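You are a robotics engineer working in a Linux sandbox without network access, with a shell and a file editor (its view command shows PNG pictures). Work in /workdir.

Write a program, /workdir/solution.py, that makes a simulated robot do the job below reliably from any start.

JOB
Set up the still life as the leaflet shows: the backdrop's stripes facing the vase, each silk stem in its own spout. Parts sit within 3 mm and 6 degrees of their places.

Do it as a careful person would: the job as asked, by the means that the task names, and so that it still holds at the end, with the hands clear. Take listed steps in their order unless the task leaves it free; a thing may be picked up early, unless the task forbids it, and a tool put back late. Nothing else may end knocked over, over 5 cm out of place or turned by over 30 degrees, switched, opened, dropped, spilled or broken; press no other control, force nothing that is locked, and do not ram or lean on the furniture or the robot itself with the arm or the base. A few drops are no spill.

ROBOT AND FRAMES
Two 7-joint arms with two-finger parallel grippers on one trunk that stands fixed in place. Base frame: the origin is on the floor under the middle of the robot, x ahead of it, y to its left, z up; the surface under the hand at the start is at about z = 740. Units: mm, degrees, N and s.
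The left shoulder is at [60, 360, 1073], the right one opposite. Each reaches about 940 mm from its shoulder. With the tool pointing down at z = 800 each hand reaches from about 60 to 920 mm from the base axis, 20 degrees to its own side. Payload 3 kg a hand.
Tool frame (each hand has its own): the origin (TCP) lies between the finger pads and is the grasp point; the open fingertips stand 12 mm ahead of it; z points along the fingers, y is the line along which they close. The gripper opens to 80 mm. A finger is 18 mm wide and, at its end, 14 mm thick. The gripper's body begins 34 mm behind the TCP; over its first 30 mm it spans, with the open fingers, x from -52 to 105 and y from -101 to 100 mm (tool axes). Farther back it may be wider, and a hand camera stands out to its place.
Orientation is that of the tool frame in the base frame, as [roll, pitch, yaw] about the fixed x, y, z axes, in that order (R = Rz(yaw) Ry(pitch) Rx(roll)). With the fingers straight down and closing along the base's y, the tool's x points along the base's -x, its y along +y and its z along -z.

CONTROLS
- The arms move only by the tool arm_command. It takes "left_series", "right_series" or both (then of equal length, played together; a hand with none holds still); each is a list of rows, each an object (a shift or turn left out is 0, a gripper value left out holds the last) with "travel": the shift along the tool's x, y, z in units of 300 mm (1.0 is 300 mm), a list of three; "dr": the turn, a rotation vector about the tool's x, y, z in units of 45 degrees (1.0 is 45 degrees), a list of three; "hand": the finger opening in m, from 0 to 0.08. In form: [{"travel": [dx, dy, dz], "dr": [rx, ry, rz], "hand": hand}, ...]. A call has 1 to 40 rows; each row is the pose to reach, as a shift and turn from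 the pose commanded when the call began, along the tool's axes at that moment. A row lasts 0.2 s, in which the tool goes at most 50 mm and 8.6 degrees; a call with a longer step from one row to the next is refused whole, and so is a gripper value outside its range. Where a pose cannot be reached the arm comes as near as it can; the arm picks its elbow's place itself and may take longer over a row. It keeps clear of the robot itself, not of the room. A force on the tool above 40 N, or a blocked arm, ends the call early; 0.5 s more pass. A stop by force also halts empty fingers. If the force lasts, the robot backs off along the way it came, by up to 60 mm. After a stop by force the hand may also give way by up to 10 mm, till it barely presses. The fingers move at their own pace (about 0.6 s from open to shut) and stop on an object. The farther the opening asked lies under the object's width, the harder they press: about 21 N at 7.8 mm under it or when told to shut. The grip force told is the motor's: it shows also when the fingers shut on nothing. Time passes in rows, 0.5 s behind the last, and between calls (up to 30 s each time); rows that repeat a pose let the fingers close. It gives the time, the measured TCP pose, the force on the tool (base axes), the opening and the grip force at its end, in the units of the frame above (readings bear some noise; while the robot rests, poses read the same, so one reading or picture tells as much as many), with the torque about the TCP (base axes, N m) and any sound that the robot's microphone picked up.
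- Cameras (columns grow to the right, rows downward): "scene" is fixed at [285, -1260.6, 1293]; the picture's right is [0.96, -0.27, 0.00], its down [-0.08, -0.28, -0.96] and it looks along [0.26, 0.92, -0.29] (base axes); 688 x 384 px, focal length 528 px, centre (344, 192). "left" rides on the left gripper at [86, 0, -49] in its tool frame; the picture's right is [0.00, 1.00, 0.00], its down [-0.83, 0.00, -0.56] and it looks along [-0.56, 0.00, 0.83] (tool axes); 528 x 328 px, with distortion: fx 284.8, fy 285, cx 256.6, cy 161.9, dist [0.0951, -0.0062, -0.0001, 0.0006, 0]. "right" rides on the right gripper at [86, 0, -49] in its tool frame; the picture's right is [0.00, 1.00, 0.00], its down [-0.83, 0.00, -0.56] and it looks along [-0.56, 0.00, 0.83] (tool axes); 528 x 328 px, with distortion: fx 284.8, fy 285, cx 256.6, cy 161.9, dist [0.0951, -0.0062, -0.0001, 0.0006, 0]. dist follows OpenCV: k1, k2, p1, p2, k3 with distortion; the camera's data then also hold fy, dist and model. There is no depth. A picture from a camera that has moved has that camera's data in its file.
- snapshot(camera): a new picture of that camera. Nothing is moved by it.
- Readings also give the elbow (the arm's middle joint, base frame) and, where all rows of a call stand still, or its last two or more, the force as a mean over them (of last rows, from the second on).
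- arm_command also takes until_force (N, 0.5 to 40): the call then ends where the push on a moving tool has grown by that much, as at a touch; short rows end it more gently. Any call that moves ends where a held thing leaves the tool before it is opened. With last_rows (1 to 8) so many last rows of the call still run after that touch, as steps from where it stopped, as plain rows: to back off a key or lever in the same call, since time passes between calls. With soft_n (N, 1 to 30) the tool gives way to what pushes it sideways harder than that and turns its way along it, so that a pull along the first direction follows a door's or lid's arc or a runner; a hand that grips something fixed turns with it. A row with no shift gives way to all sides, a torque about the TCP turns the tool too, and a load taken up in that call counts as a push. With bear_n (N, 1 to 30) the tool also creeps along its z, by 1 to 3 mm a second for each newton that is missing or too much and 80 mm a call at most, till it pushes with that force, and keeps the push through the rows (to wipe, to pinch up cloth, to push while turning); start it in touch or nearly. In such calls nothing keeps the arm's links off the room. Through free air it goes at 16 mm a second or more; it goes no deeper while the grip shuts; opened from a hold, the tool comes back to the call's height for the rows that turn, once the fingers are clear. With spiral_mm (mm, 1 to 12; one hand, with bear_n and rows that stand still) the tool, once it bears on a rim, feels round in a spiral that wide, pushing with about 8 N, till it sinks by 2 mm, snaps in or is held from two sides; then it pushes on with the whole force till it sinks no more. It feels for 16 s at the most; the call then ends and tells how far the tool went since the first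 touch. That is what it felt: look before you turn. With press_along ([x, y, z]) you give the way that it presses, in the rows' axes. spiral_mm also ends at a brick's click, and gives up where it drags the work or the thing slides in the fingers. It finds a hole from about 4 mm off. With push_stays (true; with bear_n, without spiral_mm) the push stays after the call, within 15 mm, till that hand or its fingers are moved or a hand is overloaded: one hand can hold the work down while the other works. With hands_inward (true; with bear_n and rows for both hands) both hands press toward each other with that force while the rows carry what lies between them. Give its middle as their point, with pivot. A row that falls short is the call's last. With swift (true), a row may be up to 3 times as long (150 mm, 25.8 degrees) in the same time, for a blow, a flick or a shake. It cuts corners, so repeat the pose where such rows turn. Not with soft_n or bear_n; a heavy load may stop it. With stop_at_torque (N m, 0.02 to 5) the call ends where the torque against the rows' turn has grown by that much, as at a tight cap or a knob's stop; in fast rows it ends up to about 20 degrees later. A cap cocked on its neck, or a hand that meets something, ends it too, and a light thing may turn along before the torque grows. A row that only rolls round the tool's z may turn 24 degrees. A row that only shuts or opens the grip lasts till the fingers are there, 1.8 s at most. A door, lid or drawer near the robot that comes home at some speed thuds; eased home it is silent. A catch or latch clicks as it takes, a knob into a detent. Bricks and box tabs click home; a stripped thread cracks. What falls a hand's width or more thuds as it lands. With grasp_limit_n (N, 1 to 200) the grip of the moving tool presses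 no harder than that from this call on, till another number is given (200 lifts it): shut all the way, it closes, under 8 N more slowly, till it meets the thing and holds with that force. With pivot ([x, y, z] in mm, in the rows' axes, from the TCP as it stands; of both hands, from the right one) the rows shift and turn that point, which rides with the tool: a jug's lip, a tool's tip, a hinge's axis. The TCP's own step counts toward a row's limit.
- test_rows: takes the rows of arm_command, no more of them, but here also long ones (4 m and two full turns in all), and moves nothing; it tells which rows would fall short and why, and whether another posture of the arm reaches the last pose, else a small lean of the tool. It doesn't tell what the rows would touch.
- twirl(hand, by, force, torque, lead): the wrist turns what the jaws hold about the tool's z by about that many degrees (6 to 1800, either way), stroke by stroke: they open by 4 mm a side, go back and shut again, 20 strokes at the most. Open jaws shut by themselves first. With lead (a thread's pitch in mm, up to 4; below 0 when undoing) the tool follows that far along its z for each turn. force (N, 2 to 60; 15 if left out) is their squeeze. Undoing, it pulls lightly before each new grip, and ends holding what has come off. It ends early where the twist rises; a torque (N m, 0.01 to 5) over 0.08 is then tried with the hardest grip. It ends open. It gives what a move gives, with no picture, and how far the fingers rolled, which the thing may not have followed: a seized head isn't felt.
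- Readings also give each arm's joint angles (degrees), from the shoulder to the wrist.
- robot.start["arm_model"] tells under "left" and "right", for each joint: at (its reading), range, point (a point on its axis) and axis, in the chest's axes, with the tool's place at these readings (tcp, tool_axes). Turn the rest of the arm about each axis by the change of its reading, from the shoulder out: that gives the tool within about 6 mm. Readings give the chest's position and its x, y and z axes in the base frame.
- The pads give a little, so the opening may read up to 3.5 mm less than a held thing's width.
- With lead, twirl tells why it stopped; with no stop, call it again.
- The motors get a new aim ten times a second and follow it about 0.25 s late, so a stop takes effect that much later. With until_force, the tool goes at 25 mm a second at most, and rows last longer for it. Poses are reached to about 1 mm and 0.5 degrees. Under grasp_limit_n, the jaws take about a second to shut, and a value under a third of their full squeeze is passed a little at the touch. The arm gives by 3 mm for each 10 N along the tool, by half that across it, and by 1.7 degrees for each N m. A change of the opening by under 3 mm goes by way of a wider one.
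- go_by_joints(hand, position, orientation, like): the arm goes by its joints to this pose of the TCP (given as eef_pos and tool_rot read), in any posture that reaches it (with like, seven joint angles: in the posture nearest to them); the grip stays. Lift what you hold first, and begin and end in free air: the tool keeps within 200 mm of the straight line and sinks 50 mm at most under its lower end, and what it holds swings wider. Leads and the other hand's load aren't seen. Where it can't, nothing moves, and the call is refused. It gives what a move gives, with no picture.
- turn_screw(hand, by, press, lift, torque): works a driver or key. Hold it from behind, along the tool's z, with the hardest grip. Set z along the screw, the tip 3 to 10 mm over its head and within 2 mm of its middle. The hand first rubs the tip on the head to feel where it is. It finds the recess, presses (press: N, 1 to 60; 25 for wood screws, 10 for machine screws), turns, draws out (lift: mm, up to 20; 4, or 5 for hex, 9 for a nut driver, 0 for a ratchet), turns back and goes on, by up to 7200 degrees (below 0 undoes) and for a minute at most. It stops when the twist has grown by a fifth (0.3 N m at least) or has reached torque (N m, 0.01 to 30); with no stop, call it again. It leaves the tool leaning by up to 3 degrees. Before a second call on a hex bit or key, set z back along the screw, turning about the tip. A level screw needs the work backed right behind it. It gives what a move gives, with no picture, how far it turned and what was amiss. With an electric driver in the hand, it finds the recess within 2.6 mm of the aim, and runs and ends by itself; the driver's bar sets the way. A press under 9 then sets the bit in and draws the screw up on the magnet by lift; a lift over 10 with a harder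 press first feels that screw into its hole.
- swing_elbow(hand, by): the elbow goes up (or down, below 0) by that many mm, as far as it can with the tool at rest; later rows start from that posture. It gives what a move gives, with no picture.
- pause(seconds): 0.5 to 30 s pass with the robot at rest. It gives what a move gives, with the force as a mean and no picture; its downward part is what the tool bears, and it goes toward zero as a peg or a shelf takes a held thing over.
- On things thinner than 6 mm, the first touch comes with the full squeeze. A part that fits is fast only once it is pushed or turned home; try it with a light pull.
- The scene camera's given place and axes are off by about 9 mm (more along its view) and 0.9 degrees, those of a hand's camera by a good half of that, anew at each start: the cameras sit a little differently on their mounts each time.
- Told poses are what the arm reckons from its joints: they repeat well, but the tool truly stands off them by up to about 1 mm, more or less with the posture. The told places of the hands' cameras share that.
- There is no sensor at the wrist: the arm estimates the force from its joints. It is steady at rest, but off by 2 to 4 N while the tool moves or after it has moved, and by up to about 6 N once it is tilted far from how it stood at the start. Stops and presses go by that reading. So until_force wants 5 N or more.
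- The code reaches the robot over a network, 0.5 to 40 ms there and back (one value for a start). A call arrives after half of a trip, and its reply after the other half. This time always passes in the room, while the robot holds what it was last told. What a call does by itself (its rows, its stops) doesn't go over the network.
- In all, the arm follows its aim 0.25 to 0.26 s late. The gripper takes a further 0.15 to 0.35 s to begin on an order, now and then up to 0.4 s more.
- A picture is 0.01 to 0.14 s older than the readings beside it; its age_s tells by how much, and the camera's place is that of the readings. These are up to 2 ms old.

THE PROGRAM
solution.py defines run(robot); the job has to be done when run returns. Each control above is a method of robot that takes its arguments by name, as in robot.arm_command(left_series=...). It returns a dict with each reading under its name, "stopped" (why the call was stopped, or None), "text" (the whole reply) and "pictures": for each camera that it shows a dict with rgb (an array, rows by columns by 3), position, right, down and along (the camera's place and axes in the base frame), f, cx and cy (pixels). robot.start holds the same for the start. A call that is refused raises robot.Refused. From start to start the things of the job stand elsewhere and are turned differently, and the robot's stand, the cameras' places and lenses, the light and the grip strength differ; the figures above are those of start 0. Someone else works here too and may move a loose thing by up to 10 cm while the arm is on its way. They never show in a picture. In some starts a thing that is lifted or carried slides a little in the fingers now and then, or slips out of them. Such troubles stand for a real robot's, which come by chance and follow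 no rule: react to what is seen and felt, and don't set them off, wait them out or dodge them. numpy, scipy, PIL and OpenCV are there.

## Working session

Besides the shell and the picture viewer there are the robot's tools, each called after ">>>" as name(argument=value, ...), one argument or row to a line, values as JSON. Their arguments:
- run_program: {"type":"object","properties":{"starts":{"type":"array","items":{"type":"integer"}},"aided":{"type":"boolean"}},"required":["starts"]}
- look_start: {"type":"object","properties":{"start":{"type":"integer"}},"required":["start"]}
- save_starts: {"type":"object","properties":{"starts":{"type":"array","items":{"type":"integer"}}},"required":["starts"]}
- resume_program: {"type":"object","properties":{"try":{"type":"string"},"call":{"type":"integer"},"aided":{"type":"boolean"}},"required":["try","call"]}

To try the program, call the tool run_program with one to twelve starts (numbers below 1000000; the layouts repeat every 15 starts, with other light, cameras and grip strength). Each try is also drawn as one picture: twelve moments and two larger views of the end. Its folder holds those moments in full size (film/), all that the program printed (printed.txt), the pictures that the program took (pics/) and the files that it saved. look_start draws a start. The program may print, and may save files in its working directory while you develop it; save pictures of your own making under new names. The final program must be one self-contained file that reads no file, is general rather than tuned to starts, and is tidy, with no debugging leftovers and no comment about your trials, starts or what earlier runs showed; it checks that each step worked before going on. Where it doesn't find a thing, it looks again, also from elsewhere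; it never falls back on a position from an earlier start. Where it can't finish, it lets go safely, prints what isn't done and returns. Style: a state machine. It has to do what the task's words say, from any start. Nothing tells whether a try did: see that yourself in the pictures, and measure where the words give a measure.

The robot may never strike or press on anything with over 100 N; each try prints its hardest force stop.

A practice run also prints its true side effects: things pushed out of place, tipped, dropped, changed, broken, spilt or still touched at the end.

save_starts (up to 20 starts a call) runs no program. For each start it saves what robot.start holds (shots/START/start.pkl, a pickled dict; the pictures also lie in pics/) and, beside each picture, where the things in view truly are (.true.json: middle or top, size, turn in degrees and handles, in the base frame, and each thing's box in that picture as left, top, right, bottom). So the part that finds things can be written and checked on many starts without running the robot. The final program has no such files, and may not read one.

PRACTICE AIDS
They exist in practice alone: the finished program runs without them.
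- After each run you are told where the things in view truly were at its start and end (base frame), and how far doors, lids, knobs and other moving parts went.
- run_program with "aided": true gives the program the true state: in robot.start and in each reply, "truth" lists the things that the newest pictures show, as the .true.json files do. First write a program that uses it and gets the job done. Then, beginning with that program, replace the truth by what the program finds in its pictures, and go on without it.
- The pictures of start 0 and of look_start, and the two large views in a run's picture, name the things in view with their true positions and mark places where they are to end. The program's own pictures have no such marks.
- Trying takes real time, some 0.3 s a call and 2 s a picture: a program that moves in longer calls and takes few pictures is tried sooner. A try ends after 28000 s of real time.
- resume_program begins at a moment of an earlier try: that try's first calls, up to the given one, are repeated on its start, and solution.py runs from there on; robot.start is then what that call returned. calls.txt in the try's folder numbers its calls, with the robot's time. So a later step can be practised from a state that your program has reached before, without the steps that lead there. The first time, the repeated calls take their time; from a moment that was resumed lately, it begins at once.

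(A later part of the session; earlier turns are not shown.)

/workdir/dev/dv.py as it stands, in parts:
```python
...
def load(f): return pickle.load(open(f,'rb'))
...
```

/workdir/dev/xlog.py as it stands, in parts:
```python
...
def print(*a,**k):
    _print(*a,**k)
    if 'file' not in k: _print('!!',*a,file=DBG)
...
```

```bash
cd /workdir/runs/041_start1021; python3 - <<'E'
from PIL import Image
import json
names=['266_right','270_right','274_right','277_right','282_right','294_right','298_right','302_right','305_right','309_right','312_right','317_right']
W,H=528,328
M=Image.new('RGB',(W*3,H*4))
for i,n in enumerate(names):
    M.paste(Image.open(f'pics/{n}.png'),((i%3)*W,(i//3)*H))
    j=json.load(open(f'pics/{n}.json')); print(n,j.get('position'),j.get('time'))
M.resize((W*3*5//6,H*4*5//6)).save('/tmp/o.png')
E
grep -n snapshot calls.txt | awk '{print $1,$2}' | sed -n 52,72p | tr '\n' ' '
```

```text
266_right [414.7, -149.3, 921.5] None
270_right [541.1, -275.6, 921.1] None
274_right [353.6, 38.9, 925.5] None
277_right [532.1, -80.8, 883.5] None
282_right [407.3, -34.1, 865.5] None
294_right [398.6, -107.8, 986.0] None
298_right [539.4, -145.4, 985.9] None
302_right [388.3, -176.5, 1037.4] None
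305_right [388.1, 52.5, 1037.5] None
309_right [203.1, -62.2, 880.4] None
312_right [462.7, -11.6, 923.4] None
317_right [504.2, 173.1, 922.9] None
217:217 340.6 218:218 340.6 220:220 343.6 221:221 343.6 228:228 353.8 233:233 360.6 236:236 364.2 240:240 372.4 243:243 377.9 247:247 384.8 259:259 402.2 262:262 406.4 266:266 411.6 269:269 415.9 273:273 421.2 276:276 426.3 280:280 431.6 285:285 437.5 297:297 455.9 300:300 460.2 304:304 464.7 
```

View /tmp/o.png

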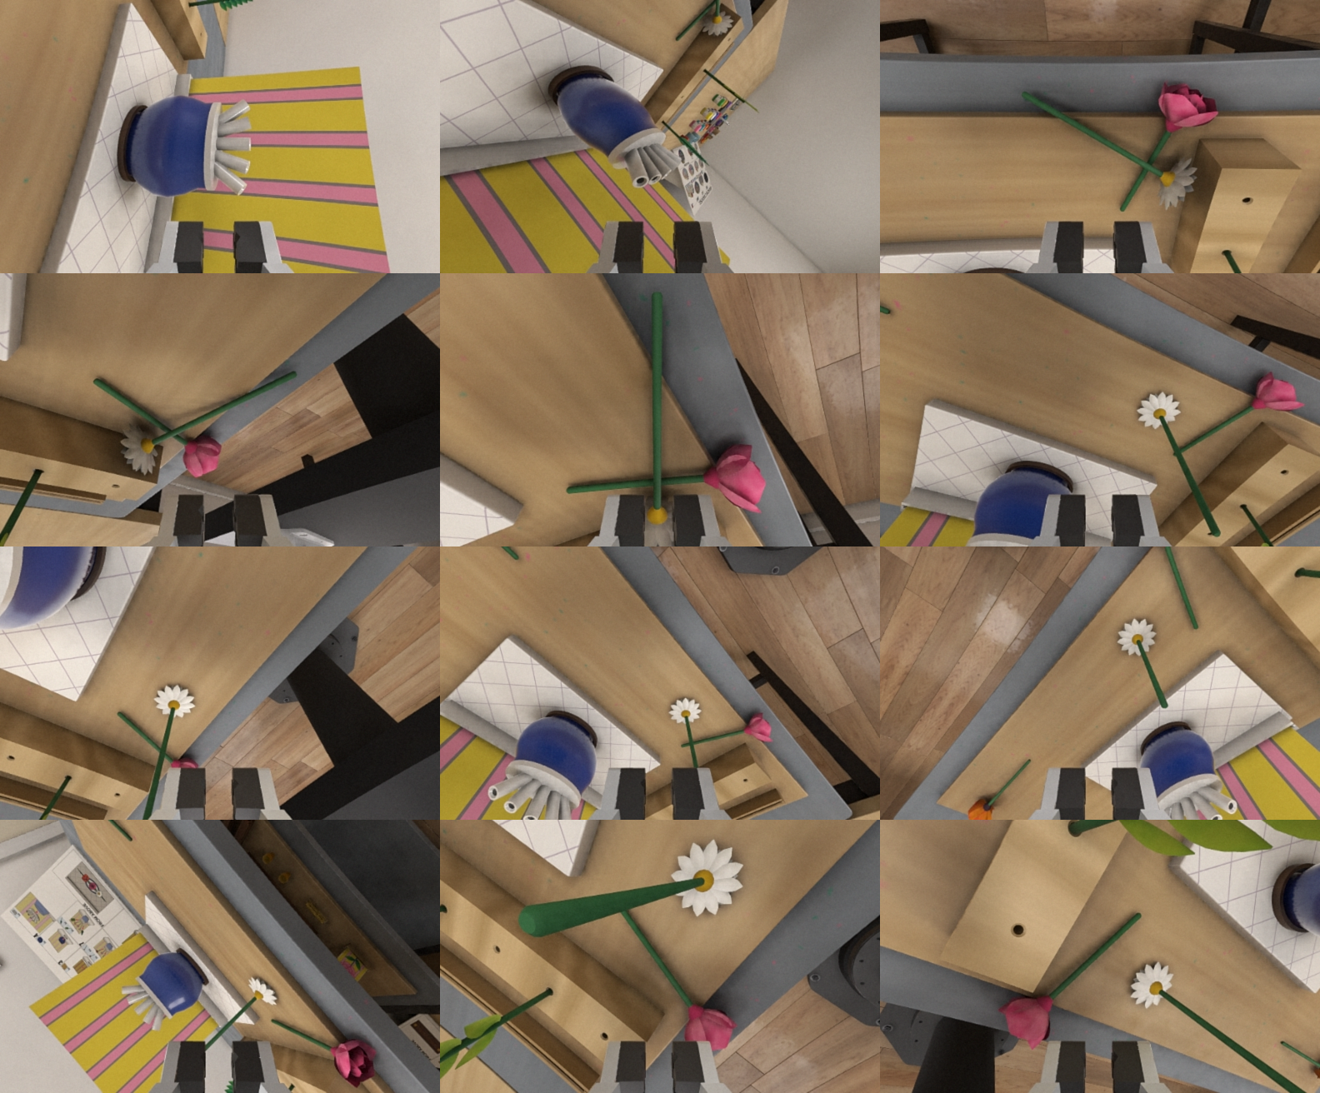

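```bash
cd /workdir; cat > solution.py <<'E'
def run(robot):
    s=robot.start
    print(s.get('text'))
    r=robot.snapshot(camera='right'); print([ t for t in r.get('truth',[]) if 'rose' in t['name'] or 'daisy' in t['name']])
    r=robot.snapshot(camera='scene'); print([ t for t in r.get('truth',[]) if 'rose' in t['name'] or 'daisy' in t['name']])
E
```

```text
(no output)
```

>>> resume_program(
  try="041_start1021",
  call=289,
  aided=true,
)

```text
start 1021: the program ran to its end; ended at 445 s after 2 calls; force stops 0; side effects: sl rose is still touched; picture: runs/043_start1021/film.png
truly, at the start (base frame, mm): striped backdrop middle [605.0, 265.0, 877.0], turned 0.0 degrees; flat vase middle [675.0, -320.0, 796.0], turned 78.0 degrees; five spout lid middle [463.0, -157.0, 776.0], turned -139.0 degrees; silk fern middle [665.0, 150.0, 835.0], turned -90.0 degrees; silk daisy middle [452.0, 45.0, 761.0], turned -65.0 degrees; silk rose middle [474.0, 87.0, 759.0], turned 101.0 degrees; silk poppy middle [606.0, -89.0, 778.0], turned -12.0 degrees; silk leaf sprig middle [544.0, 150.0, 834.0], turned -90.0 degrees; still life stage middle [655.0, -75.0, 771.0], turned -90.0 degrees; still life board middle [605.0, -75.0, 766.0], turned -90.0 degrees
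truly, at the end (base frame, mm): striped backdrop middle [713.0, -75.0, 893.0], turned -90.0 degrees; flat vase middle [632.0, -76.0, 812.0], turned 89.0 degrees; five spout lid middle [633.0, -76.0, 871.0], turned -91.0 degrees; silk fern middle [665.0, 150.0, 835.0], turned -90.0 degrees; silk daisy middle [489.0, 11.0, 826.0], turned 83.0 degrees; silk rose middle [473.0, 86.0, 814.0], turned 102.0 degrees; silk poppy middle [505.0, -331.0, 764.0], turned -92.0 degrees; silk leaf sprig middle [544.0, 150.0, 834.0], turned -90.0 degrees; still life board middle [605.0, -75.0, 766.0], turned -90.0 degrees; still life stage middle [655.0, -75.0, 771.0], turned -90.0 degrees
time: 444.9
left_eef_pos: [340.0, 560.3, 1170.2]
left_tool_rot: [-180.0, 0.0, -179.7]
left_contact_force: [-0.1, 1.9, -0.8]
left_wrist_torque: [-0.29, 0.09, 0.06]
left_opening: 20.5
left_grasp_force: 0.0
left_joint angles: [-0.1, -44.8, -26.2, 139.5, -18.3, 82.6, -16.6]
left_elbow: [-110.0, 396.2, 1349.0]
right_eef_pos: [473.8, 84.5, 823.2]
right_tool_rot: [179.9, -7.9, -19.6]
right_contact_force: [0.3, 0.2, -0.9]
right_wrist_torque: [0.0, -0.01, 0.05]
right_opening: 3.6
right_grasp_force: 21.9
right_joint angles: [44.4, 30.7, 3.4, 116.2, -17.5, 31.3, -98.3]
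right_elbow: [222.9, -194.1, 1303.0]
right joints allow a turn about the tool's z of: [260.0, -130.0]
chest position: [-0.0, -0.1, 1072.9]
chest axes: [[1.0, 0.0, 0.0], [0.0, 1.0, 0.0], [0.0, 0.0, 1.0]]
[{'name': 'silk daisy', 'centre': [489.0, 11.0, 826.0], 'size': [48.0, 48.0, 148.0], 'yaw': 83.0, 'tilt': 179, 'foot_top_z': [751.0, 900.0]}, {'name': 'silk rose', 'centre': [473.0, 86.0, 814.0], 'size': [42.0, 42.0, 135.0], 'yaw': 102.0, 'tilt': 88, 'foot_top_z': [789.0, 838.0]}]
[{'name': 'silk daisy', 'centre': [489.0, 11.0, 826.0], 'size': [48.0, 48.0, 148.0], 'yaw': 83.0, 'tilt': 179, 'foot_top_z': [751.0, 900.0]}, {'name': 'silk rose', 'centre': [473.0, 86.0, 814.0], 'size': [42.0, 42.0, 135.0], 'yaw': 102.0, 'tilt': 88, 'foot_top_z': [789.0, 838.0]}]
```

```bash
cd /workdir; cp dev/final_041.py solution.py; cmp solution.py runs/041_start1020/solution.py && echo same; cd runs; for f in 040_*/debug.txt 039_*/debug.txt; do echo -n "$f: "; grep -A2 "place rose.*SEATED" $f | grep "true silk rose\|place rose" | head -2 | sed 's/  */ /g; s/y\[.*SEATED//' | tr '\n' ' '; n=$(grep -n "place rose.*SEATED" $f | head -1 | cut -d: -f1); [ -n "$n" ] && sed -n "$n,\$p" $f | grep "MOVED silk rose" | sed 's/  */ /g; s/.*->//' | tr '\n' ' '; echo; done
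```

```text
same
040_start465/debug.txt:  . place rose [-23.3 0.7 97.7] z[-0.02 0.03 1. ]  [1.3 2. ]  . true silk rose [-25.8 1.6 166. ] 2.0 4  [-24.8 2.6 166. ] 3.0 4  [-25.8 3.6 166. ] 4.0 4  [-24.8 2.6 166. ] 4.0 4 
040_start466/debug.txt:  . place rose [-22.1 0.1 97.7] z[-0.02 -0.03 1. ]  [1.4 2. ]  . true silk rose [-25.6 -3. 166. ] -8.0 4 
040_start467/debug.txt:  . place rose [-21.2 -0.3 97.7] z[ 0.01 -0. 1. ]  [1.4 0.5]  . true silk rose [-20.6 -0.1 166. ] -10.0 1  [-20.6 -3.1 166. ] -10.0 3  [-21.6 -4.1 166. ] -10.0 4  [-20.6 -3.1 166. ] -10.0 4  [-19.6 -1.1 166. ] -10.0 4  [-20.6 -4.1 166. ] -9.0 4 
040_start468/debug.txt:  . place rose [-21.6 0.9 97.4] z[-0.04 0.02 1. ]  [0.7 2.4]  . true silk rose [-22.3 1.4 166. ] 160.0 3  [-23.3 0.4 166. ] 161.0 4  [-23.3 2.4 166. ] 158.0 4 
040_start469/debug.txt:  . place rose [-22.5 1. 97.8] z[ 0.02 -0.03 1. ]  [0.4 1.8]  . true silk rose [-21.9 -2.6 166. ] 8.0 2  [-20.9 -3.6 166. ] 8.0 3  [-19.9 -2.6 166. ] 9.0 4 
040_start470/debug.txt:  . place rose [-20.5 0.2 98.1] z[0.01 0.03 1. ]  [0.9 1.9]  . true silk rose [-20.9 1.1 166. ] 7.0 2  [-21.9 2.1 166. ] 8.0 2 
040_start471/debug.txt:  . place rose [-22.9 1. 97.6] z[-0.03 0.02 1. ]  [1. 2.]  . true silk rose [-24.8 0.7 166. ] 72.0 4  [-25.8 -0.3 166. ] 73.0 4 
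040_start472/debug.txt:  . place rose [-21.2 -1. 98. ] z[-0.04 -0.04 1. ]  [0.6 3.3]  . true silk rose [-24.6 -4. 166. ] 10.0 4  [-23.6 -5. 166. ] 11.0 4  [-24.6 -4. 166. ] 12.0 4 
040_start473/debug.txt:  . place rose [-22.3 1.1 97.9] z[ 0.06 -0. 1. ]  [1.1 3.4]  . true silk rose [-16.9 -0.3 166. ] 128.0 4 
040_start474/debug.txt: 
040_start477/debug.txt:  . place rose [-21.8 -0.8 97.2] z[-0.01 0.03 1. ]  [1.1 1.8]  . true silk rose [-23.7 0.8 166. ] 10.0 2  [-25.7 -0.2 166. ] 10.0 2  [-26.7 -1.2 166. ] 11.0 4 
040_start478/debug.txt:  . place rose [-20.9 -1.5 98.3] z[-0. 0.04 1. ]  [1. 2.3]  . true silk rose [-22.9 0.6 166. ] 2.0 2  [-23.9 1.6 166. ] 4.0 4 
039_start303/debug.txt:  . place rose [-21.9 -0.7 98.2] z[0.01 0.04 1. ]  [0.6 2.4]  . true silk rose [-21. 1.1 166. ] 137.0 2  [-18. 1.1 166. ] 138.0 4  [-19. 0.1 166. ] 139.0 4 
039_start307/debug.txt:  . place rose [-22.7 -2. 97.7] z[-0.04 0.03 1. ]  [0.9 2.8]  . true silk rose [-26.4 -1.8 166. ] 3.0 4  [-27.4 -2.8 166. ] 4.0 4 
039_start412/debug.txt:  . place rose [-22.4 1.8 97.8] z[-0.03 -0.04 1. ]  [1.2 2.8]  . true silk rose [-25. -1.2 166. ] 0.0 3  [-26. -3.2 166. ] 1.0 4  [-24. -3.2 166. ] 2.0 4  [-21. 3.8 166. ] 2.0 4 
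039_start414/debug.txt: 
039_start416/debug.txt:  . place rose [-23. -0.5 97.6] z[-0.01 0.01 1. ]  [1.3 0.9]  . true silk rose [-24.7 -1.1 165.9] 5.0 2  [-25.7 -0.1 165.9] 5.0 4  [-22.7 -3.1 165.9] 3.0 3 
039_start417/debug.txt:  . place rose [-21.1 0.7 98.2] z[0.02 0.03 1. ]  [1.1 1.8]  . true silk rose [-21.4 2.3 166. ] 5.0 2  [-20.4 3.3 166. ] 4.0 4  [-19.4 5.3 166. ] 4.0 5  [-19.4 1.3 166. ] 4.0 3 
039_start418/debug.txt:  . place rose [-22.9 -1. 97.8] z[-0.02 0.02 1. ]  [0.7 1.7]  . true silk rose [-24.7 -0.8 166. ] 1.0 2  [-25.7 0.2 166. ] 1.0 4  [-24.7 -0.8 166. ] 2.0 4  [-25.7 0.2 166. ] 3.0 4 
039_start450/debug.txt:  . place rose [-21.5 -2.4 97.8] z[-0.02 -0.04 1. ]  [1.3 2.5]  . true silk rose [-22.4 -6.3 166. ] 50.0 4 
039_start452/debug.txt:  . place rose [-23.2 -1.8 97.5] z[-0.02 0.01 1. ]  [1.5 1.3]  . true silk rose [-25. -1.1 166. ] -4.0 4  [-26. -0.1 166. ] -4.0 4  [-27. -1.1 166. ] -4.0 4 
039_start455/debug.txt:  . place rose [-23.8 0.9 97.6] z[-0.02 -0.01 1. ]  [1.4 1.2]  . true silk rose [-26.9 -1.2 166. ] 9.0 4  [-27.9 -0.2 166. ] 8.0 4 
039_start459/debug.txt:  . place rose [-21.7 -1. 97.8] z[-0.03 0.03 1. ]  [1. 2.4]  . true silk rose [-22.9 0.4 166. ] 115.0 4  [-21.9 1.4 166. ] 116.0 4 
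039_start461/debug.txt:  . place rose [-22.1 0.1 97.8] z[-0.01 -0.01 1. ]  [0.7 1. ]  . true silk rose [-24.9 -1.9 166. ] 7.0 2  [-25.9 -0.9 166. ] 6.0 4 
```

>>> look_start(
  start=0,
)

```text
time: 0.0
left_eef_pos: [538.9, 284.5, 1107.1]
left_tool_rot: [180.0, 0.0, -179.9]
left_contact_force: [0.0, 0.0, 0.0]
left_wrist_torque: [0.0, 0.0, 0.0]
left_opening: 80.1
left_grasp_force: 0.1
left_joint angles: [5.1, -12.3, 3.6, 126.9, 0.8, 65.3, 8.4]
left_elbow: [73.0, 353.9, 1399.1]
right_eef_pos: [650.9, -223.4, 1138.8]
right_tool_rot: [180.0, 0.1, -179.9]
right_contact_force: [0.0, 0.0, 0.0]
right_wrist_torque: [0.0, 0.0, 0.0]
right_opening: 80.1
right_grasp_force: 0.0
right_joint angles: [8.2, 8.2, 5.2, 98.1, -0.8, 73.6, 13.4]
right_elbow: [183.9, -334.8, 1373.9]
chest position: [-0.2, -0.2, 1073.1]
chest axes: [[1.0, 0.0, 0.0], [0.0, 1.0, 0.0], [0.0, 0.0, 1.0]]
pictures: runs/044_start0/pics/000_scene.png, runs/044_start0/pics/000_right.png, runs/044_start0/pics/000_left.png
```

View /workdir/runs/041_start1033/film.png

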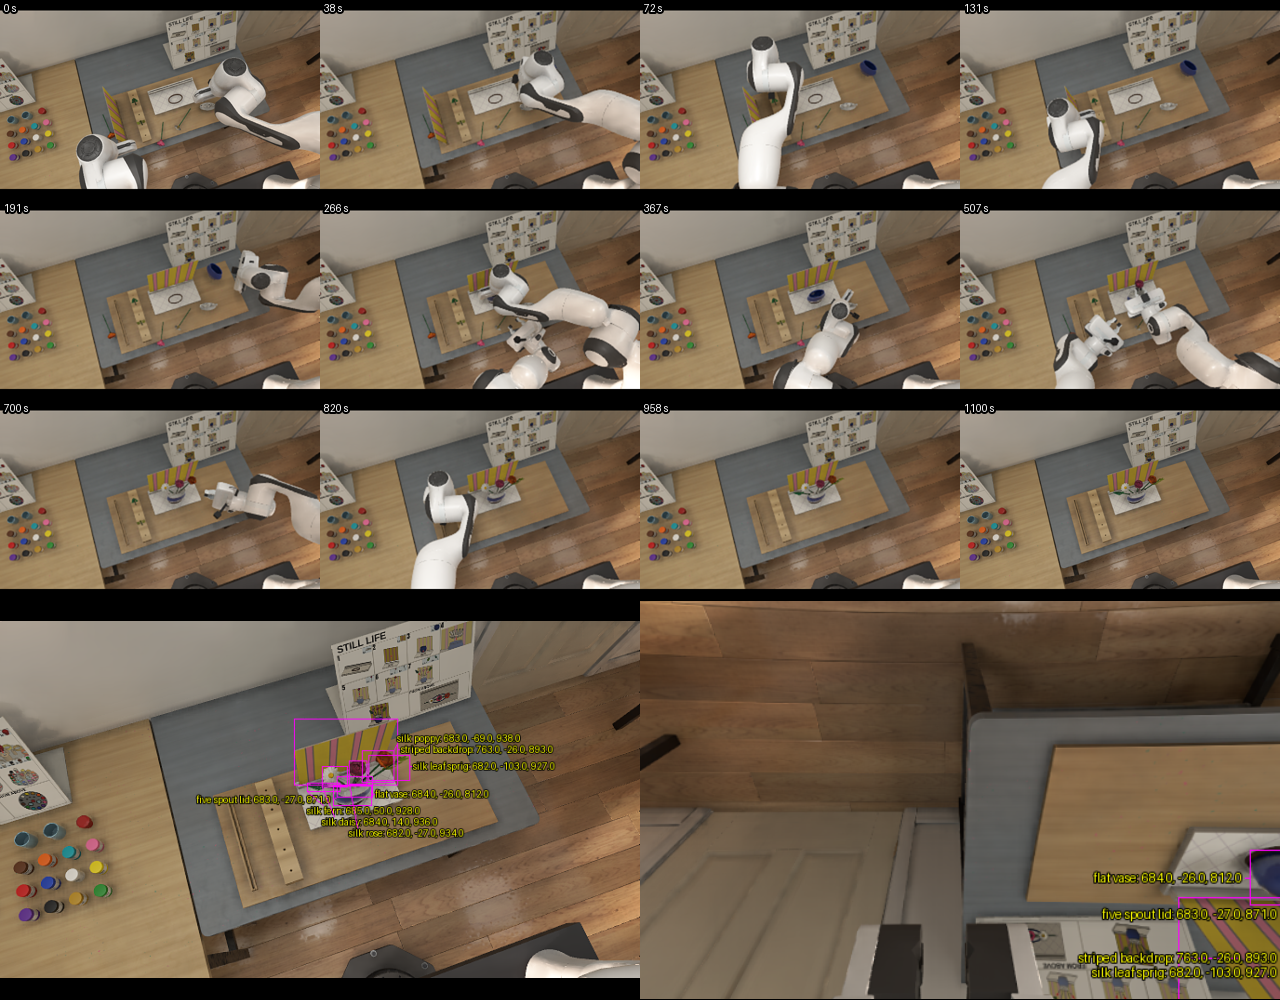

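View /workdir/runs/041_start1026/film.png

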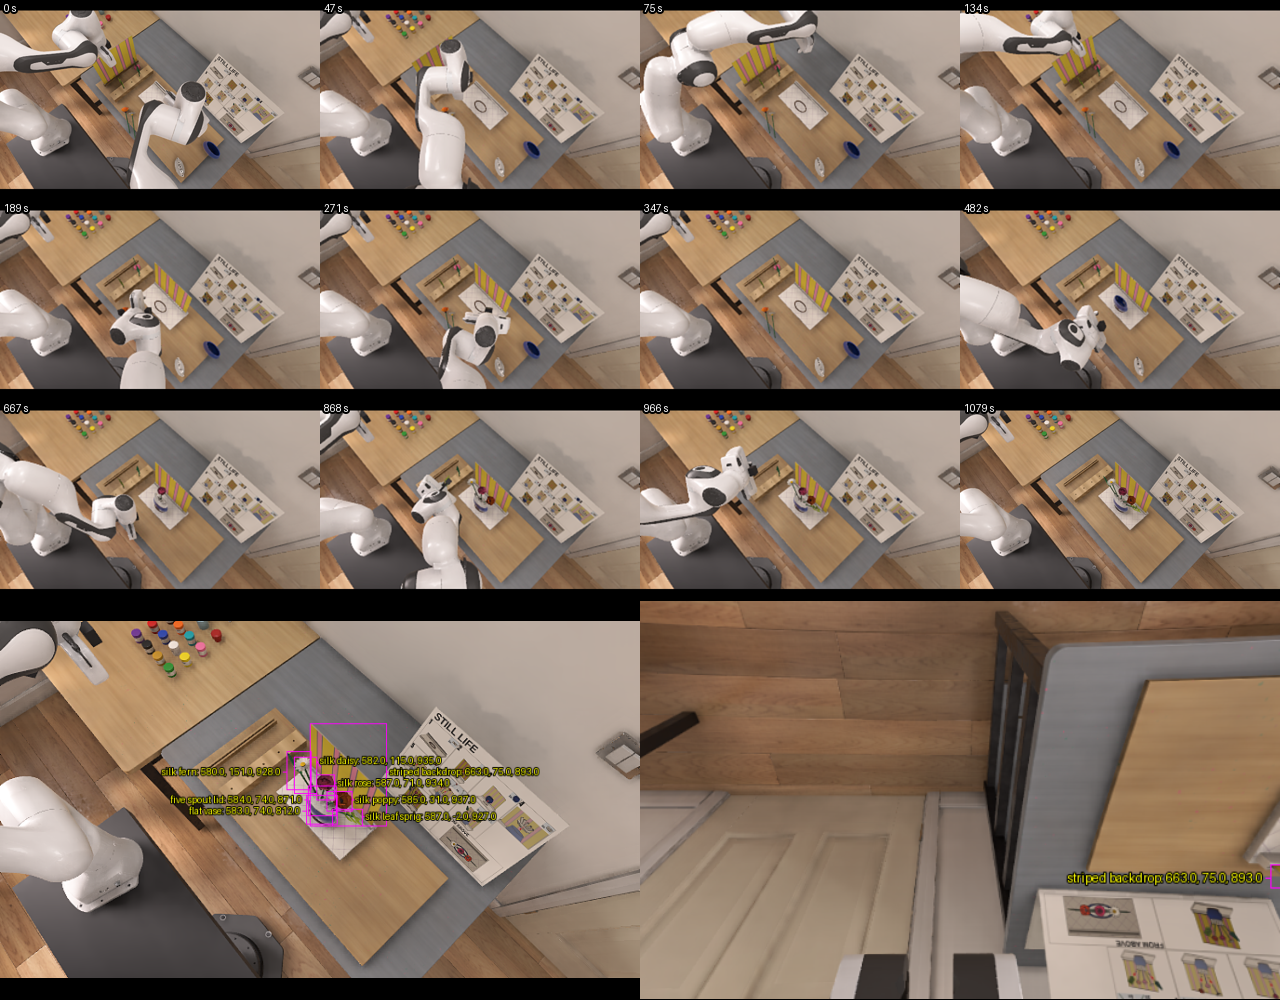

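>>> run_program(
  starts=[1030,1031,1034,1036,1035,1038,1039,1040,1041,1042,1043,1044],
)

```text
start 1030: the program ran to its end; ended at 819 s after 527 calls; force stops 0; side effects: none; picture: runs/045_start1030/film.png
truly, at the start (base frame, mm): striped backdrop middle [605.0, 215.0, 877.0], turned 0.0 degrees; flat vase middle [621.0, -494.0, 796.0], turned 1.0 degrees; five spout lid middle [677.0, -395.0, 776.0], turned -75.0 degrees; silk fern middle [665.0, 100.0, 835.0], turned -90.0 degrees; silk daisy middle [495.0, -195.0, 765.0], turned -169.0 degrees; silk rose middle [527.0, 18.0, 819.0], turned -104.0 degrees; silk poppy middle [541.0, -124.0, 764.0], turned 85.0 degrees; silk leaf sprig middle [544.0, 100.0, 834.0], turned -90.0 degrees; still life board middle [605.0, -125.0, 766.0], turned -90.0 degrees; still life stage middle [655.0, -125.0, 771.0], turned -90.0 degrees; flower leaflet middle [911.0, -375.0, 873.0], turned -97.0 degrees
truly, at the end (base frame, mm): striped backdrop middle [713.0, -125.0, 893.0], turned -90.0 degrees; flat vase middle [633.0, -123.0, 812.0], turned 91.0 degrees; five spout lid middle [634.0, -124.0, 871.0], turned -90.0 degrees; silk fern middle [634.0, -47.0, 928.0], turned -89.0 degrees; silk daisy middle [634.0, -83.0, 935.0], turned 95.0 degrees; silk rose middle [631.0, -123.0, 934.0], turned 87.0 degrees; silk poppy middle [634.0, -167.0, 937.0], turned 13.0 degrees; silk leaf sprig middle [633.0, -200.0, 927.0], turned -89.0 degrees
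The still life is set up.

start 1031: the program ran to its end; ended at 933 s after 639 calls; force stops 0; side effects: sl daisy on the floor; picture: runs/045_start1031/film.png
truly, at the start (base frame, mm): striped backdrop middle [655.0, 365.0, 877.0], turned 0.0 degrees; flat vase middle [491.0, -34.0, 796.0], turned -103.0 degrees; five spout lid middle [581.0, -301.0, 776.0], turned -127.0 degrees; silk fern middle [715.0, 250.0, 835.0], turned -90.0 degrees; silk daisy middle [497.0, 279.0, 759.0], turned 139.0 degrees; silk rose middle [562.0, 186.0, 765.0], turned -179.0 degrees; silk poppy middle [828.0, 210.0, 759.0], turned -7.0 degrees; silk leaf sprig middle [594.0, 250.0, 834.0], turned -90.0 degrees; still life stage middle [705.0, 25.0, 771.0], turned -90.0 degrees; still life board middle [655.0, 25.0, 766.0], turned -90.0 degrees
truly, at the end (base frame, mm): striped backdrop middle [763.0, 25.0, 893.0], turned -90.0 degrees; flat vase middle [683.0, 25.0, 812.0], turned -90.0 degrees; five spout lid middle [684.0, 25.0, 871.0], turned 90.0 degrees; silk fern middle [715.0, 250.0, 835.0], turned -90.0 degrees; silk rose middle [680.0, 22.0, 934.0], turned 4.0 degrees; silk poppy middle [637.0, -194.0, 763.0], turned -114.0 degrees; silk leaf sprig middle [595.0, 250.0, 833.0], turned -91.0 degrees
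the poppy is not where it should be
the lid is not where it should be
examine: the left arm was stopped on its way: stopped (left hand): the held thing left the tool; the commanded pose is now the measured one
the daisy is not where it should be
Not in place: daisy, poppy, sprig, fern

start 1034: the program ran to its end; ended at 926 s after 578 calls; force stops 0; side effects: none; picture: runs/045_start1034/film.png
truly, at the start (base frame, mm): striped backdrop middle [605.0, 365.0, 877.0], turned 0.0 degrees; flat vase middle [676.0, -193.0, 796.0], turned 69.0 degrees; five spout lid middle [515.0, -106.0, 776.0], turned -46.0 degrees; silk fern middle [665.0, 250.0, 835.0], turned -90.0 degrees; silk daisy middle [528.0, 12.0, 765.0], turned 2.0 degrees; silk rose middle [801.0, 108.0, 752.0], turned 179.0 degrees; silk poppy middle [536.0, 117.0, 764.0], turned 106.0 degrees; silk leaf sprig middle [544.0, 250.0, 834.0], turned -90.0 degrees; still life board middle [605.0, 25.0, 766.0], turned -90.0 degrees; still life stage middle [655.0, 25.0, 771.0], turned -90.0 degrees; flower leaflet middle [968.0, -214.0, 873.0], turned -90.0 degrees
truly, at the end (base frame, mm): striped backdrop middle [713.0, 26.0, 893.0], turned -90.0 degrees; flat vase middle [634.0, 26.0, 812.0], turned 90.0 degrees; five spout lid middle [634.0, 26.0, 871.0], turned 89.0 degrees; silk fern middle [635.0, 104.0, 928.0], turned -87.0 degrees; silk daisy middle [634.0, 68.0, 935.0], turned 76.0 degrees; silk rose middle [631.0, 26.0, 934.0], turned 77.0 degrees; silk poppy middle [633.0, -16.0, 937.0], turned 4.0 degrees; silk leaf sprig middle [633.0, -50.0, 927.0], turned -91.0 degrees
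The still life is set up.

start 1036: the program ran to its end; ended at 898 s after 566 calls; force stops 0; side effects: none; picture: runs/045_start1036/film.png
truly, at the start (base frame, mm): striped backdrop middle [605.0, 265.0, 877.0], turned 0.0 degrees; flat vase middle [675.0, -320.0, 796.0], turned 78.0 degrees; five spout lid middle [463.0, -157.0, 776.0], turned -140.0 degrees; silk fern middle [665.0, 150.0, 835.0], turned -90.0 degrees; silk daisy middle [452.0, 44.0, 761.0], turned -65.0 degrees; silk rose middle [474.0, 87.0, 759.0], turned 101.0 degrees; silk poppy middle [606.0, -89.0, 778.0], turned -12.0 degrees; silk leaf sprig middle [544.0, 150.0, 834.0], turned -90.0 degrees; still life stage middle [655.0, -75.0, 771.0], turned -90.0 degrees; still life board middle [605.0, -75.0, 766.0], turned -90.0 degrees
truly, at the end (base frame, mm): striped backdrop middle [713.0, -75.0, 893.0], turned -90.0 degrees; flat vase middle [634.0, -77.0, 812.0], turned 89.0 degrees; five spout lid middle [634.0, -77.0, 871.0], turned -92.0 degrees; silk fern middle [635.0, -1.0, 928.0], turned -92.0 degrees; silk daisy middle [637.0, -36.0, 935.0], turned -161.0 degrees; silk rose middle [630.0, -78.0, 934.0], turned -7.0 degrees; silk poppy middle [632.0, -120.0, 937.0], turned -7.0 degrees; silk leaf sprig middle [631.0, -153.0, 927.0], turned -95.0 degrees
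insert: the fern does not go in
The still life is set up.

start 1035: the program ran to its end; ended at 895 s after 560 calls; force stops 0; side effects: none; picture: runs/045_start1035/film.png
truly, at the start (base frame, mm): striped backdrop middle [605.0, 315.0, 877.0], turned 0.0 degrees; flat vase middle [483.0, -76.0, 796.0], turned 134.0 degrees; five spout lid middle [530.0, -335.0, 776.0], turned -21.0 degrees; silk fern middle [665.0, 200.0, 835.0], turned -90.0 degrees; silk daisy middle [433.0, 67.0, 754.0], turned 86.0 degrees; silk rose middle [448.0, 132.0, 759.0], turned 4.0 degrees; silk poppy middle [823.0, 125.0, 753.0], turned 149.0 degrees; silk leaf sprig middle [544.0, 200.0, 834.0], turned -90.0 degrees; still life board middle [605.0, -25.0, 766.0], turned -90.0 degrees; still life stage middle [655.0, -25.0, 771.0], turned -90.0 degrees
truly, at the end (base frame, mm): striped backdrop middle [713.0, -24.0, 893.0], turned -90.0 degrees; flat vase middle [633.0, -26.0, 812.0], turned 90.0 degrees; five spout lid middle [633.0, -25.0, 871.0], turned 90.0 degrees; silk fern middle [633.0, 52.0, 928.0], turned -90.0 degrees; silk daisy middle [632.0, 16.0, 935.0], turned 102.0 degrees; silk rose middle [630.0, -29.0, 934.0], turned 1.0 degrees; silk poppy middle [634.0, -68.0, 938.0], turned 129.0 degrees; silk leaf sprig middle [633.0, -101.0, 927.0], turned -88.0 degrees
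The still life is set up.

start 1038: the program ran to its end; ended at 1159 s after 745 calls; force stops 0; side effects: none; picture: runs/045_start1038/film.png
truly, at the start (base frame, mm): striped backdrop middle [605.0, 365.0, 877.0], turned 0.0 degrees; flat vase middle [651.0, -301.0, 796.0], turned 97.0 degrees; five spout lid middle [488.0, -308.0, 776.0], turned -138.0 degrees; silk fern middle [665.0, 250.0, 835.0], turned -90.0 degrees; silk daisy middle [432.0, 173.0, 754.0], turned 110.0 degrees; silk rose middle [783.0, 209.0, 757.0], turned -31.0 degrees; silk poppy middle [610.0, 288.0, 766.0], turned -63.0 degrees; silk leaf sprig middle [544.0, 250.0, 834.0], turned -90.0 degrees; flower leaflet middle [912.0, -243.0, 873.0], turned -91.0 degrees; still life stage middle [655.0, 25.0, 771.0], turned -90.0 degrees; still life board middle [605.0, 25.0, 766.0], turned -90.0 degrees
truly, at the end (base frame, mm): striped backdrop middle [713.0, 25.0, 893.0], turned -90.0 degrees; flat vase middle [633.0, 26.0, 812.0], turned 91.0 degrees; five spout lid middle [633.0, 26.0, 871.0], turned 92.0 degrees; silk fern middle [631.0, 103.0, 928.0], turned -87.0 degrees; silk daisy middle [633.0, 67.0, 936.0], turned 97.0 degrees; silk rose middle [637.0, 29.0, 934.0], turned 159.0 degrees; silk poppy middle [634.0, -16.0, 937.0], turned 2.0 degrees; silk leaf sprig middle [635.0, -50.0, 927.0], turned -87.0 degrees
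the lid is not where it should be
align: the daisy does not come in line
align: the daisy does not come in line
align: the daisy does not come in line
align: the daisy does not come in line
grasp: the poppy does not come along: stopped in row 3 (left hand): the held thing left the tool; the commanded pose is now the measured one
The still life is set up.

start 1039: the program ran to its end; ended at 786 s after 477 calls; force stops 0; side effects: none; picture: runs/045_start1039/film.png
truly, at the start (base frame, mm): striped backdrop middle [605.0, 415.0, 877.0], turned 0.0 degrees; flat vase middle [476.0, -116.0, 796.0], turned 132.0 degrees; five spout lid middle [499.0, -245.0, 776.0], turned -159.0 degrees; silk fern middle [665.0, 300.0, 835.0], turned -90.0 degrees; silk daisy middle [686.0, 497.0, 753.0], turned 89.0 degrees; silk rose middle [474.0, 199.0, 759.0], turned 107.0 degrees; silk poppy middle [755.0, 367.0, 759.0], turned -171.0 degrees; silk leaf sprig middle [544.0, 300.0, 834.0], turned -90.0 degrees; still life stage middle [655.0, 75.0, 771.0], turned -90.0 degrees; still life board middle [605.0, 75.0, 766.0], turned -90.0 degrees; flower leaflet middle [898.0, -189.0, 873.0], turned -91.0 degrees
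truly, at the end (base frame, mm): striped backdrop middle [713.0, 74.0, 893.0], turned -90.0 degrees; flat vase middle [634.0, 74.0, 812.0], turned 90.0 degrees; five spout lid middle [634.0, 75.0, 871.0], turned 91.0 degrees; silk fern middle [634.0, 151.0, 928.0], turned -90.0 degrees; silk daisy middle [633.0, 116.0, 935.0], turned 14.0 degrees; silk rose middle [636.0, 76.0, 934.0], turned 4.0 degrees; silk poppy middle [634.0, 32.0, 937.0], turned -13.0 degrees; silk leaf sprig middle [635.0, -2.0, 927.0], turned -89.0 degrees
The still life is set up.

start 1040: the program ran to its end; ended at 902 s after 559 calls; force stops 0; side effects: none; picture: runs/045_start1040/film.png
truly, at the start (base frame, mm): striped backdrop middle [655.0, 265.0, 877.0], turned 0.0 degrees; flat vase middle [504.0, -232.0, 796.0], turned 19.0 degrees; five spout lid middle [469.0, -124.0, 771.0], turned -68.0 degrees; silk fern middle [715.0, 150.0, 835.0], turned -90.0 degrees; silk daisy middle [487.0, 6.0, 759.0], turned 179.0 degrees; silk rose middle [581.0, 0.0, 765.0], turned 71.0 degrees; silk poppy middle [848.0, -22.0, 759.0], turned -12.0 degrees; silk leaf sprig middle [594.0, 150.0, 834.0], turned -90.0 degrees; still life stage middle [705.0, -75.0, 771.0], turned -90.0 degrees; still life board middle [655.0, -75.0, 766.0], turned -90.0 degrees
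truly, at the end (base frame, mm): striped backdrop middle [763.0, -74.0, 893.0], turned -90.0 degrees; flat vase middle [682.0, -75.0, 812.0], turned 90.0 degrees; five spout lid middle [683.0, -75.0, 871.0], turned 91.0 degrees; silk fern middle [682.0, 1.0, 928.0], turned -87.0 degrees; silk daisy middle [682.0, -34.0, 935.0], turned -150.0 degrees; silk rose middle [682.0, -72.0, 934.0], turned 11.0 degrees; silk poppy middle [684.0, -118.0, 938.0], turned 124.0 degrees; silk leaf sprig middle [683.0, -152.0, 927.0], turned -89.0 degrees
the fern is not where it should be
the fern is not where it should be
The still life is set up.

start 1041: the program ran to its end; ended at 791 s after 489 calls; force stops 0; side effects: none; picture: runs/045_start1041/film.png
truly, at the start (base frame, mm): striped backdrop middle [555.0, 415.0, 877.0], turned 0.0 degrees; flat vase middle [613.0, -291.0, 796.0], turned 86.0 degrees; five spout lid middle [432.0, -243.0, 776.0], turned -118.0 degrees; silk fern middle [615.0, 300.0, 835.0], turned -90.0 degrees; silk daisy middle [397.0, 97.0, 759.0], turned -47.0 degrees; silk rose middle [647.0, 371.0, 819.0], turned -174.0 degrees; silk poppy middle [388.0, 143.0, 759.0], turned 60.0 degrees; silk leaf sprig middle [494.0, 300.0, 834.0], turned -90.0 degrees; flower leaflet middle [881.0, -176.0, 873.0], turned -91.0 degrees; still life stage middle [605.0, 75.0, 771.0], turned -90.0 degrees; still life board middle [555.0, 75.0, 766.0], turned -90.0 degrees
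truly, at the end (base frame, mm): striped backdrop middle [663.0, 76.0, 893.0], turned -90.0 degrees; flat vase middle [583.0, 76.0, 812.0], turned 92.0 degrees; five spout lid middle [584.0, 76.0, 871.0], turned 92.0 degrees; silk fern middle [581.0, 153.0, 928.0], turned -86.0 degrees; silk daisy middle [583.0, 117.0, 935.0], turned -128.0 degrees; silk rose middle [581.0, 78.0, 934.0], turned 73.0 degrees; silk poppy middle [585.0, 33.0, 937.0], turned 20.0 degrees; silk leaf sprig middle [586.0, 0.0, 927.0], turned -89.0 degrees
The still life is set up.

start 1042: the program ran to its end; ended at 1095 s after 677 calls; force stops 0; side effects: none; picture: runs/045_start1042/film.png
truly, at the start (base frame, mm): striped backdrop middle [605.0, 365.0, 877.0], turned 0.0 degrees; flat vase middle [508.0, -35.0, 796.0], turned 168.0 degrees; five spout lid middle [565.0, -283.0, 776.0], turned -55.0 degrees; silk fern middle [665.0, 250.0, 835.0], turned -90.0 degrees; silk daisy middle [521.0, 318.0, 826.0], turned -12.0 degrees; silk rose middle [529.0, 131.0, 765.0], turned 90.0 degrees; silk poppy middle [819.0, 161.0, 753.0], turned 42.0 degrees; silk leaf sprig middle [544.0, 250.0, 833.0], turned -93.0 degrees; still life stage middle [655.0, 25.0, 771.0], turned -90.0 degrees; still life board middle [605.0, 25.0, 766.0], turned -90.0 degrees
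truly, at the end (base frame, mm): striped backdrop middle [713.0, 24.0, 893.0], turned -90.0 degrees; flat vase middle [634.0, 27.0, 812.0], turned 91.0 degrees; five spout lid middle [634.0, 27.0, 871.0], turned 91.0 degrees; silk fern middle [633.0, 104.0, 928.0], turned -88.0 degrees; silk daisy middle [633.0, 68.0, 935.0], turned 14.0 degrees; silk rose middle [632.0, 23.0, 934.0], turned 5.0 degrees; silk poppy middle [635.0, -16.0, 938.0], turned 87.0 degrees; silk leaf sprig middle [635.0, -49.0, 927.0], turned -89.0 degrees
The still life is set up.

start 1043: the program ran to its end; ended at 1026 s after 627 calls; force stops 0; side effects: none; picture: runs/045_start1043/film.png
truly, at the start (base frame, mm): striped backdrop middle [605.0, 215.0, 877.0], turned 0.0 degrees; flat vase middle [742.0, -362.0, 796.0], turned -121.0 degrees; five spout lid middle [797.0, -224.0, 768.0], turned 89.0 degrees; silk fern middle [665.0, 100.0, 835.0], turned -90.0 degrees; silk daisy middle [425.0, -26.0, 753.0], turned 94.0 degrees; silk rose middle [829.0, 158.0, 751.0], turned 60.0 degrees; silk poppy middle [527.0, -142.0, 772.0], turned 142.0 degrees; silk leaf sprig middle [544.0, 100.0, 834.0], turned -90.0 degrees; still life stage middle [655.0, -125.0, 771.0], turned -90.0 degrees; still life board middle [605.0, -125.0, 766.0], turned -90.0 degrees
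truly, at the end (base frame, mm): striped backdrop middle [713.0, -124.0, 893.0], turned -90.0 degrees; flat vase middle [633.0, -124.0, 812.0], turned -89.0 degrees; five spout lid middle [633.0, -124.0, 871.0], turned 90.0 degrees; silk fern middle [633.0, -47.0, 928.0], turned -92.0 degrees; silk daisy middle [633.0, -83.0, 935.0], turned 85.0 degrees; silk rose middle [634.0, -121.0, 934.0], turned 125.0 degrees; silk poppy middle [633.0, -167.0, 937.0], turned -4.0 degrees; silk leaf sprig middle [634.0, -200.0, 926.0], turned -87.0 degrees
insert: the vase does not go in
The still life is set up.

start 1044: the program ran to its end; ended at 1362 s after 814 calls; force stops 0; side effects: none; picture: runs/045_start1044/film.png
truly, at the start (base frame, mm): striped backdrop middle [705.0, 265.0, 877.0], turned 0.0 degrees; flat vase middle [624.0, -122.0, 796.0], turned 84.0 degrees; five spout lid middle [723.0, -298.0, 776.0], turned 142.0 degrees; silk fern middle [765.0, 150.0, 835.0], turned -90.0 degrees; silk daisy middle [555.0, -52.0, 762.0], turned -67.0 degrees; silk rose middle [887.0, 82.0, 758.0], turned 166.0 degrees; silk poppy middle [576.0, 57.0, 762.0], turned 7.0 degrees; silk leaf sprig middle [644.0, 150.0, 834.0], turned -90.0 degrees
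truly, at the end (base frame, mm): striped backdrop middle [813.0, -75.0, 893.0], turned -90.0 degrees; flat vase middle [734.0, -74.0, 812.0], turned 91.0 degrees; five spout lid middle [733.0, -74.0, 871.0], turned 91.0 degrees; silk fern middle [732.0, 3.0, 928.0], turned 97.0 degrees; silk daisy middle [733.0, -33.0, 935.0], turned -166.0 degrees; silk rose middle [737.0, -77.0, 934.0], turned 115.0 degrees; silk poppy middle [733.0, -116.0, 937.0], turned -12.0 degrees; silk leaf sprig middle [735.0, -150.0, 927.0], turned -88.0 degrees
the fern is not where it should be
the rose is not where it should be
The still life is set up.
```

View /workdir/runs/045_start1031/film.png

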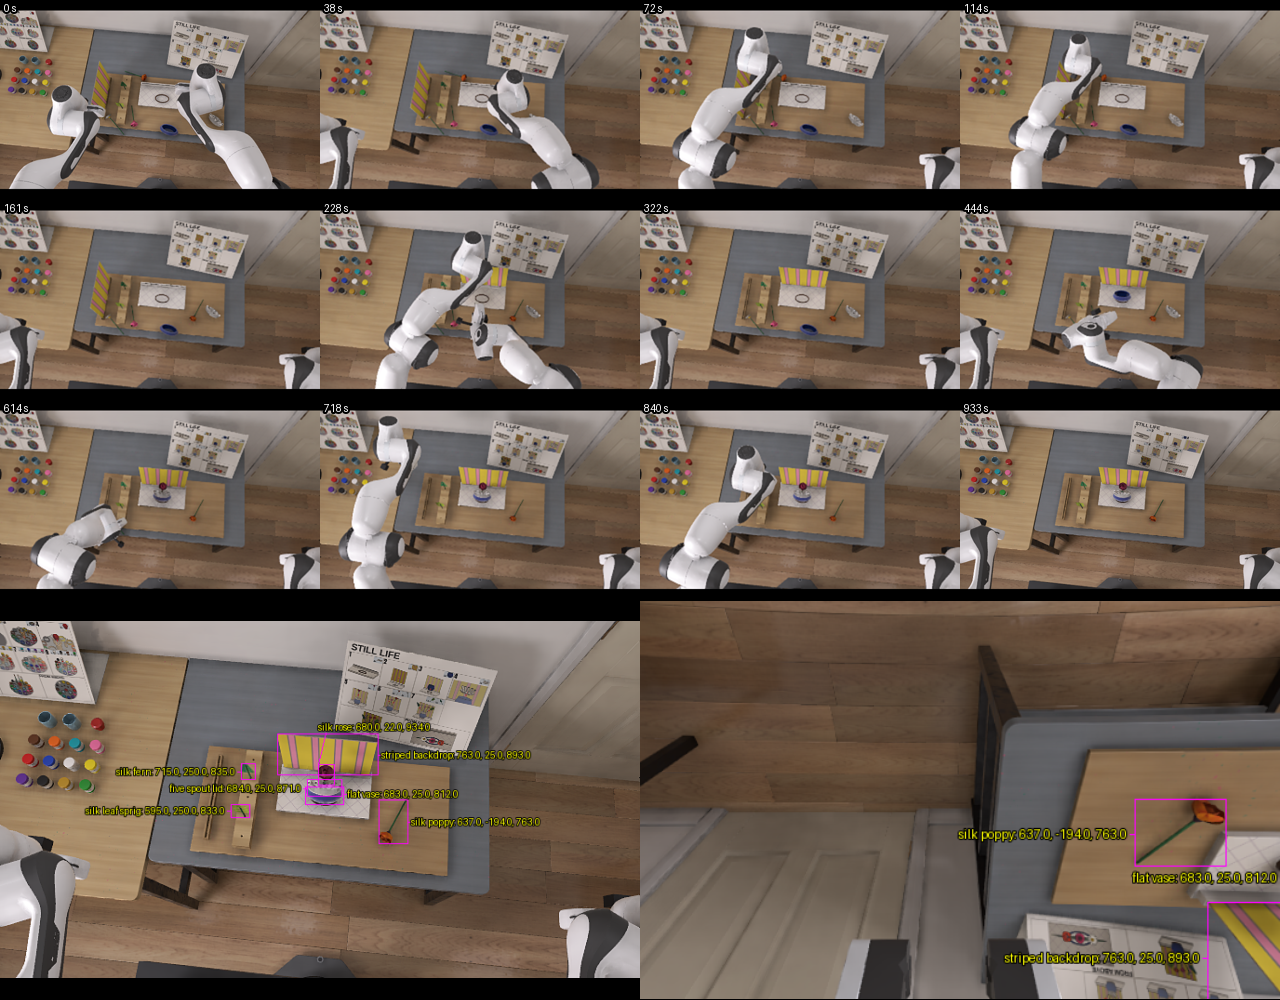

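```bash
cd /workdir/runs/045_start1031; sed -n 330,430p calls.txt | paste - - - - -
```

```text
330 525.1 s go_by_joints	331 526.1 s pause	332 526.1 s snapshot	333 528.5 s arm_command	334 530.0 s go_by_joints
335 531.0 s go_by_joints	336 532.0 s pause	337 532.0 s snapshot	338 533.4 s arm_command	339 535.7 s arm_command
340 537.5 s arm_command	341 539.2 s arm_command	342 540.4 s go_by_joints	343 542.1 s go_by_joints	344 544.0 s go_by_joints
345 545.8 s go_by_joints	346 546.8 s pause	347 546.8 s snapshot	348 548.7 s go_by_joints	349 549.7 s pause
350 553.5 s go_by_joints	351 554.5 s pause	352 554.5 s snapshot	353 558.0 s go_by_joints	354 559.3 s go_by_joints
355 560.3 s pause	356 560.3 s snapshot	357 560.3 s snapshot	358 563.1 s arm_command	359 563.1 s snapshot
360 563.1 s snapshot	361 564.7 s arm_command	362 564.7 s snapshot	363 564.7 s snapshot	364 569.8 s arm_command
365 570.9 s arm_command	366 572.6 s arm_command	367 574.3 s arm_command	368 575.3 s pause	369 575.3 s snapshot
370 576.8 s go_by_joints	371 581.6 s go_by_joints	372 583.4 s go_by_joints	373 584.4 s pause	374 584.4 s snapshot
375 588.3 s go_by_joints	376 589.3 s pause	377 589.3 s snapshot	378 594.6 s go_by_joints	379 596.9 s go_by_joints
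380 597.9 s pause	381 597.9 s snapshot	382 600.6 s go_by_joints	383 601.6 s pause	384 601.6 s snapshot
385 603.4 s arm_command	386 605.4 s go_by_joints	387 606.8 s go_by_joints	388 607.8 s pause	389 607.8 s snapshot
390 609.2 s arm_command	391 611.8 s arm_command	392 613.7 s arm_command	393 615.4 s arm_command	394 617.1 s go_by_joints
395 619.3 s go_by_joints	396 621.1 s go_by_joints	397 622.7 s go_by_joints	398 624.4 s go_by_joints	399 626.3 s go_by_joints
400 628.3 s pause	401 632.6 s go_by_joints	402 635.3 s go_by_joints	403 636.3 s pause	404 636.3 s snapshot
405 642.0 s go_by_joints	406 643.0 s pause	407 643.0 s snapshot	408 645.3 s go_by_joints	409 646.3 s pause
410 646.3 s snapshot	411 649.2 s go_by_joints	412 650.2 s pause	413 650.2 s snapshot	414 651.5 s go_by_joints
415 652.5 s pause	416 652.5 s snapshot	417 654.8 s go_by_joints	418 655.8 s pause	419 655.8 s snapshot
420 656.9 s go_by_joints	421 657.9 s pause	422 657.9 s snapshot	423 660.1 s go_by_joints	424 661.1 s pause
425 661.1 s snapshot	426 663.7 s go_by_joints	427 666.9 s go_by_joints	428 667.9 s pause	429 667.9 s snapshot
430 669.8 s go_by_joints				
```

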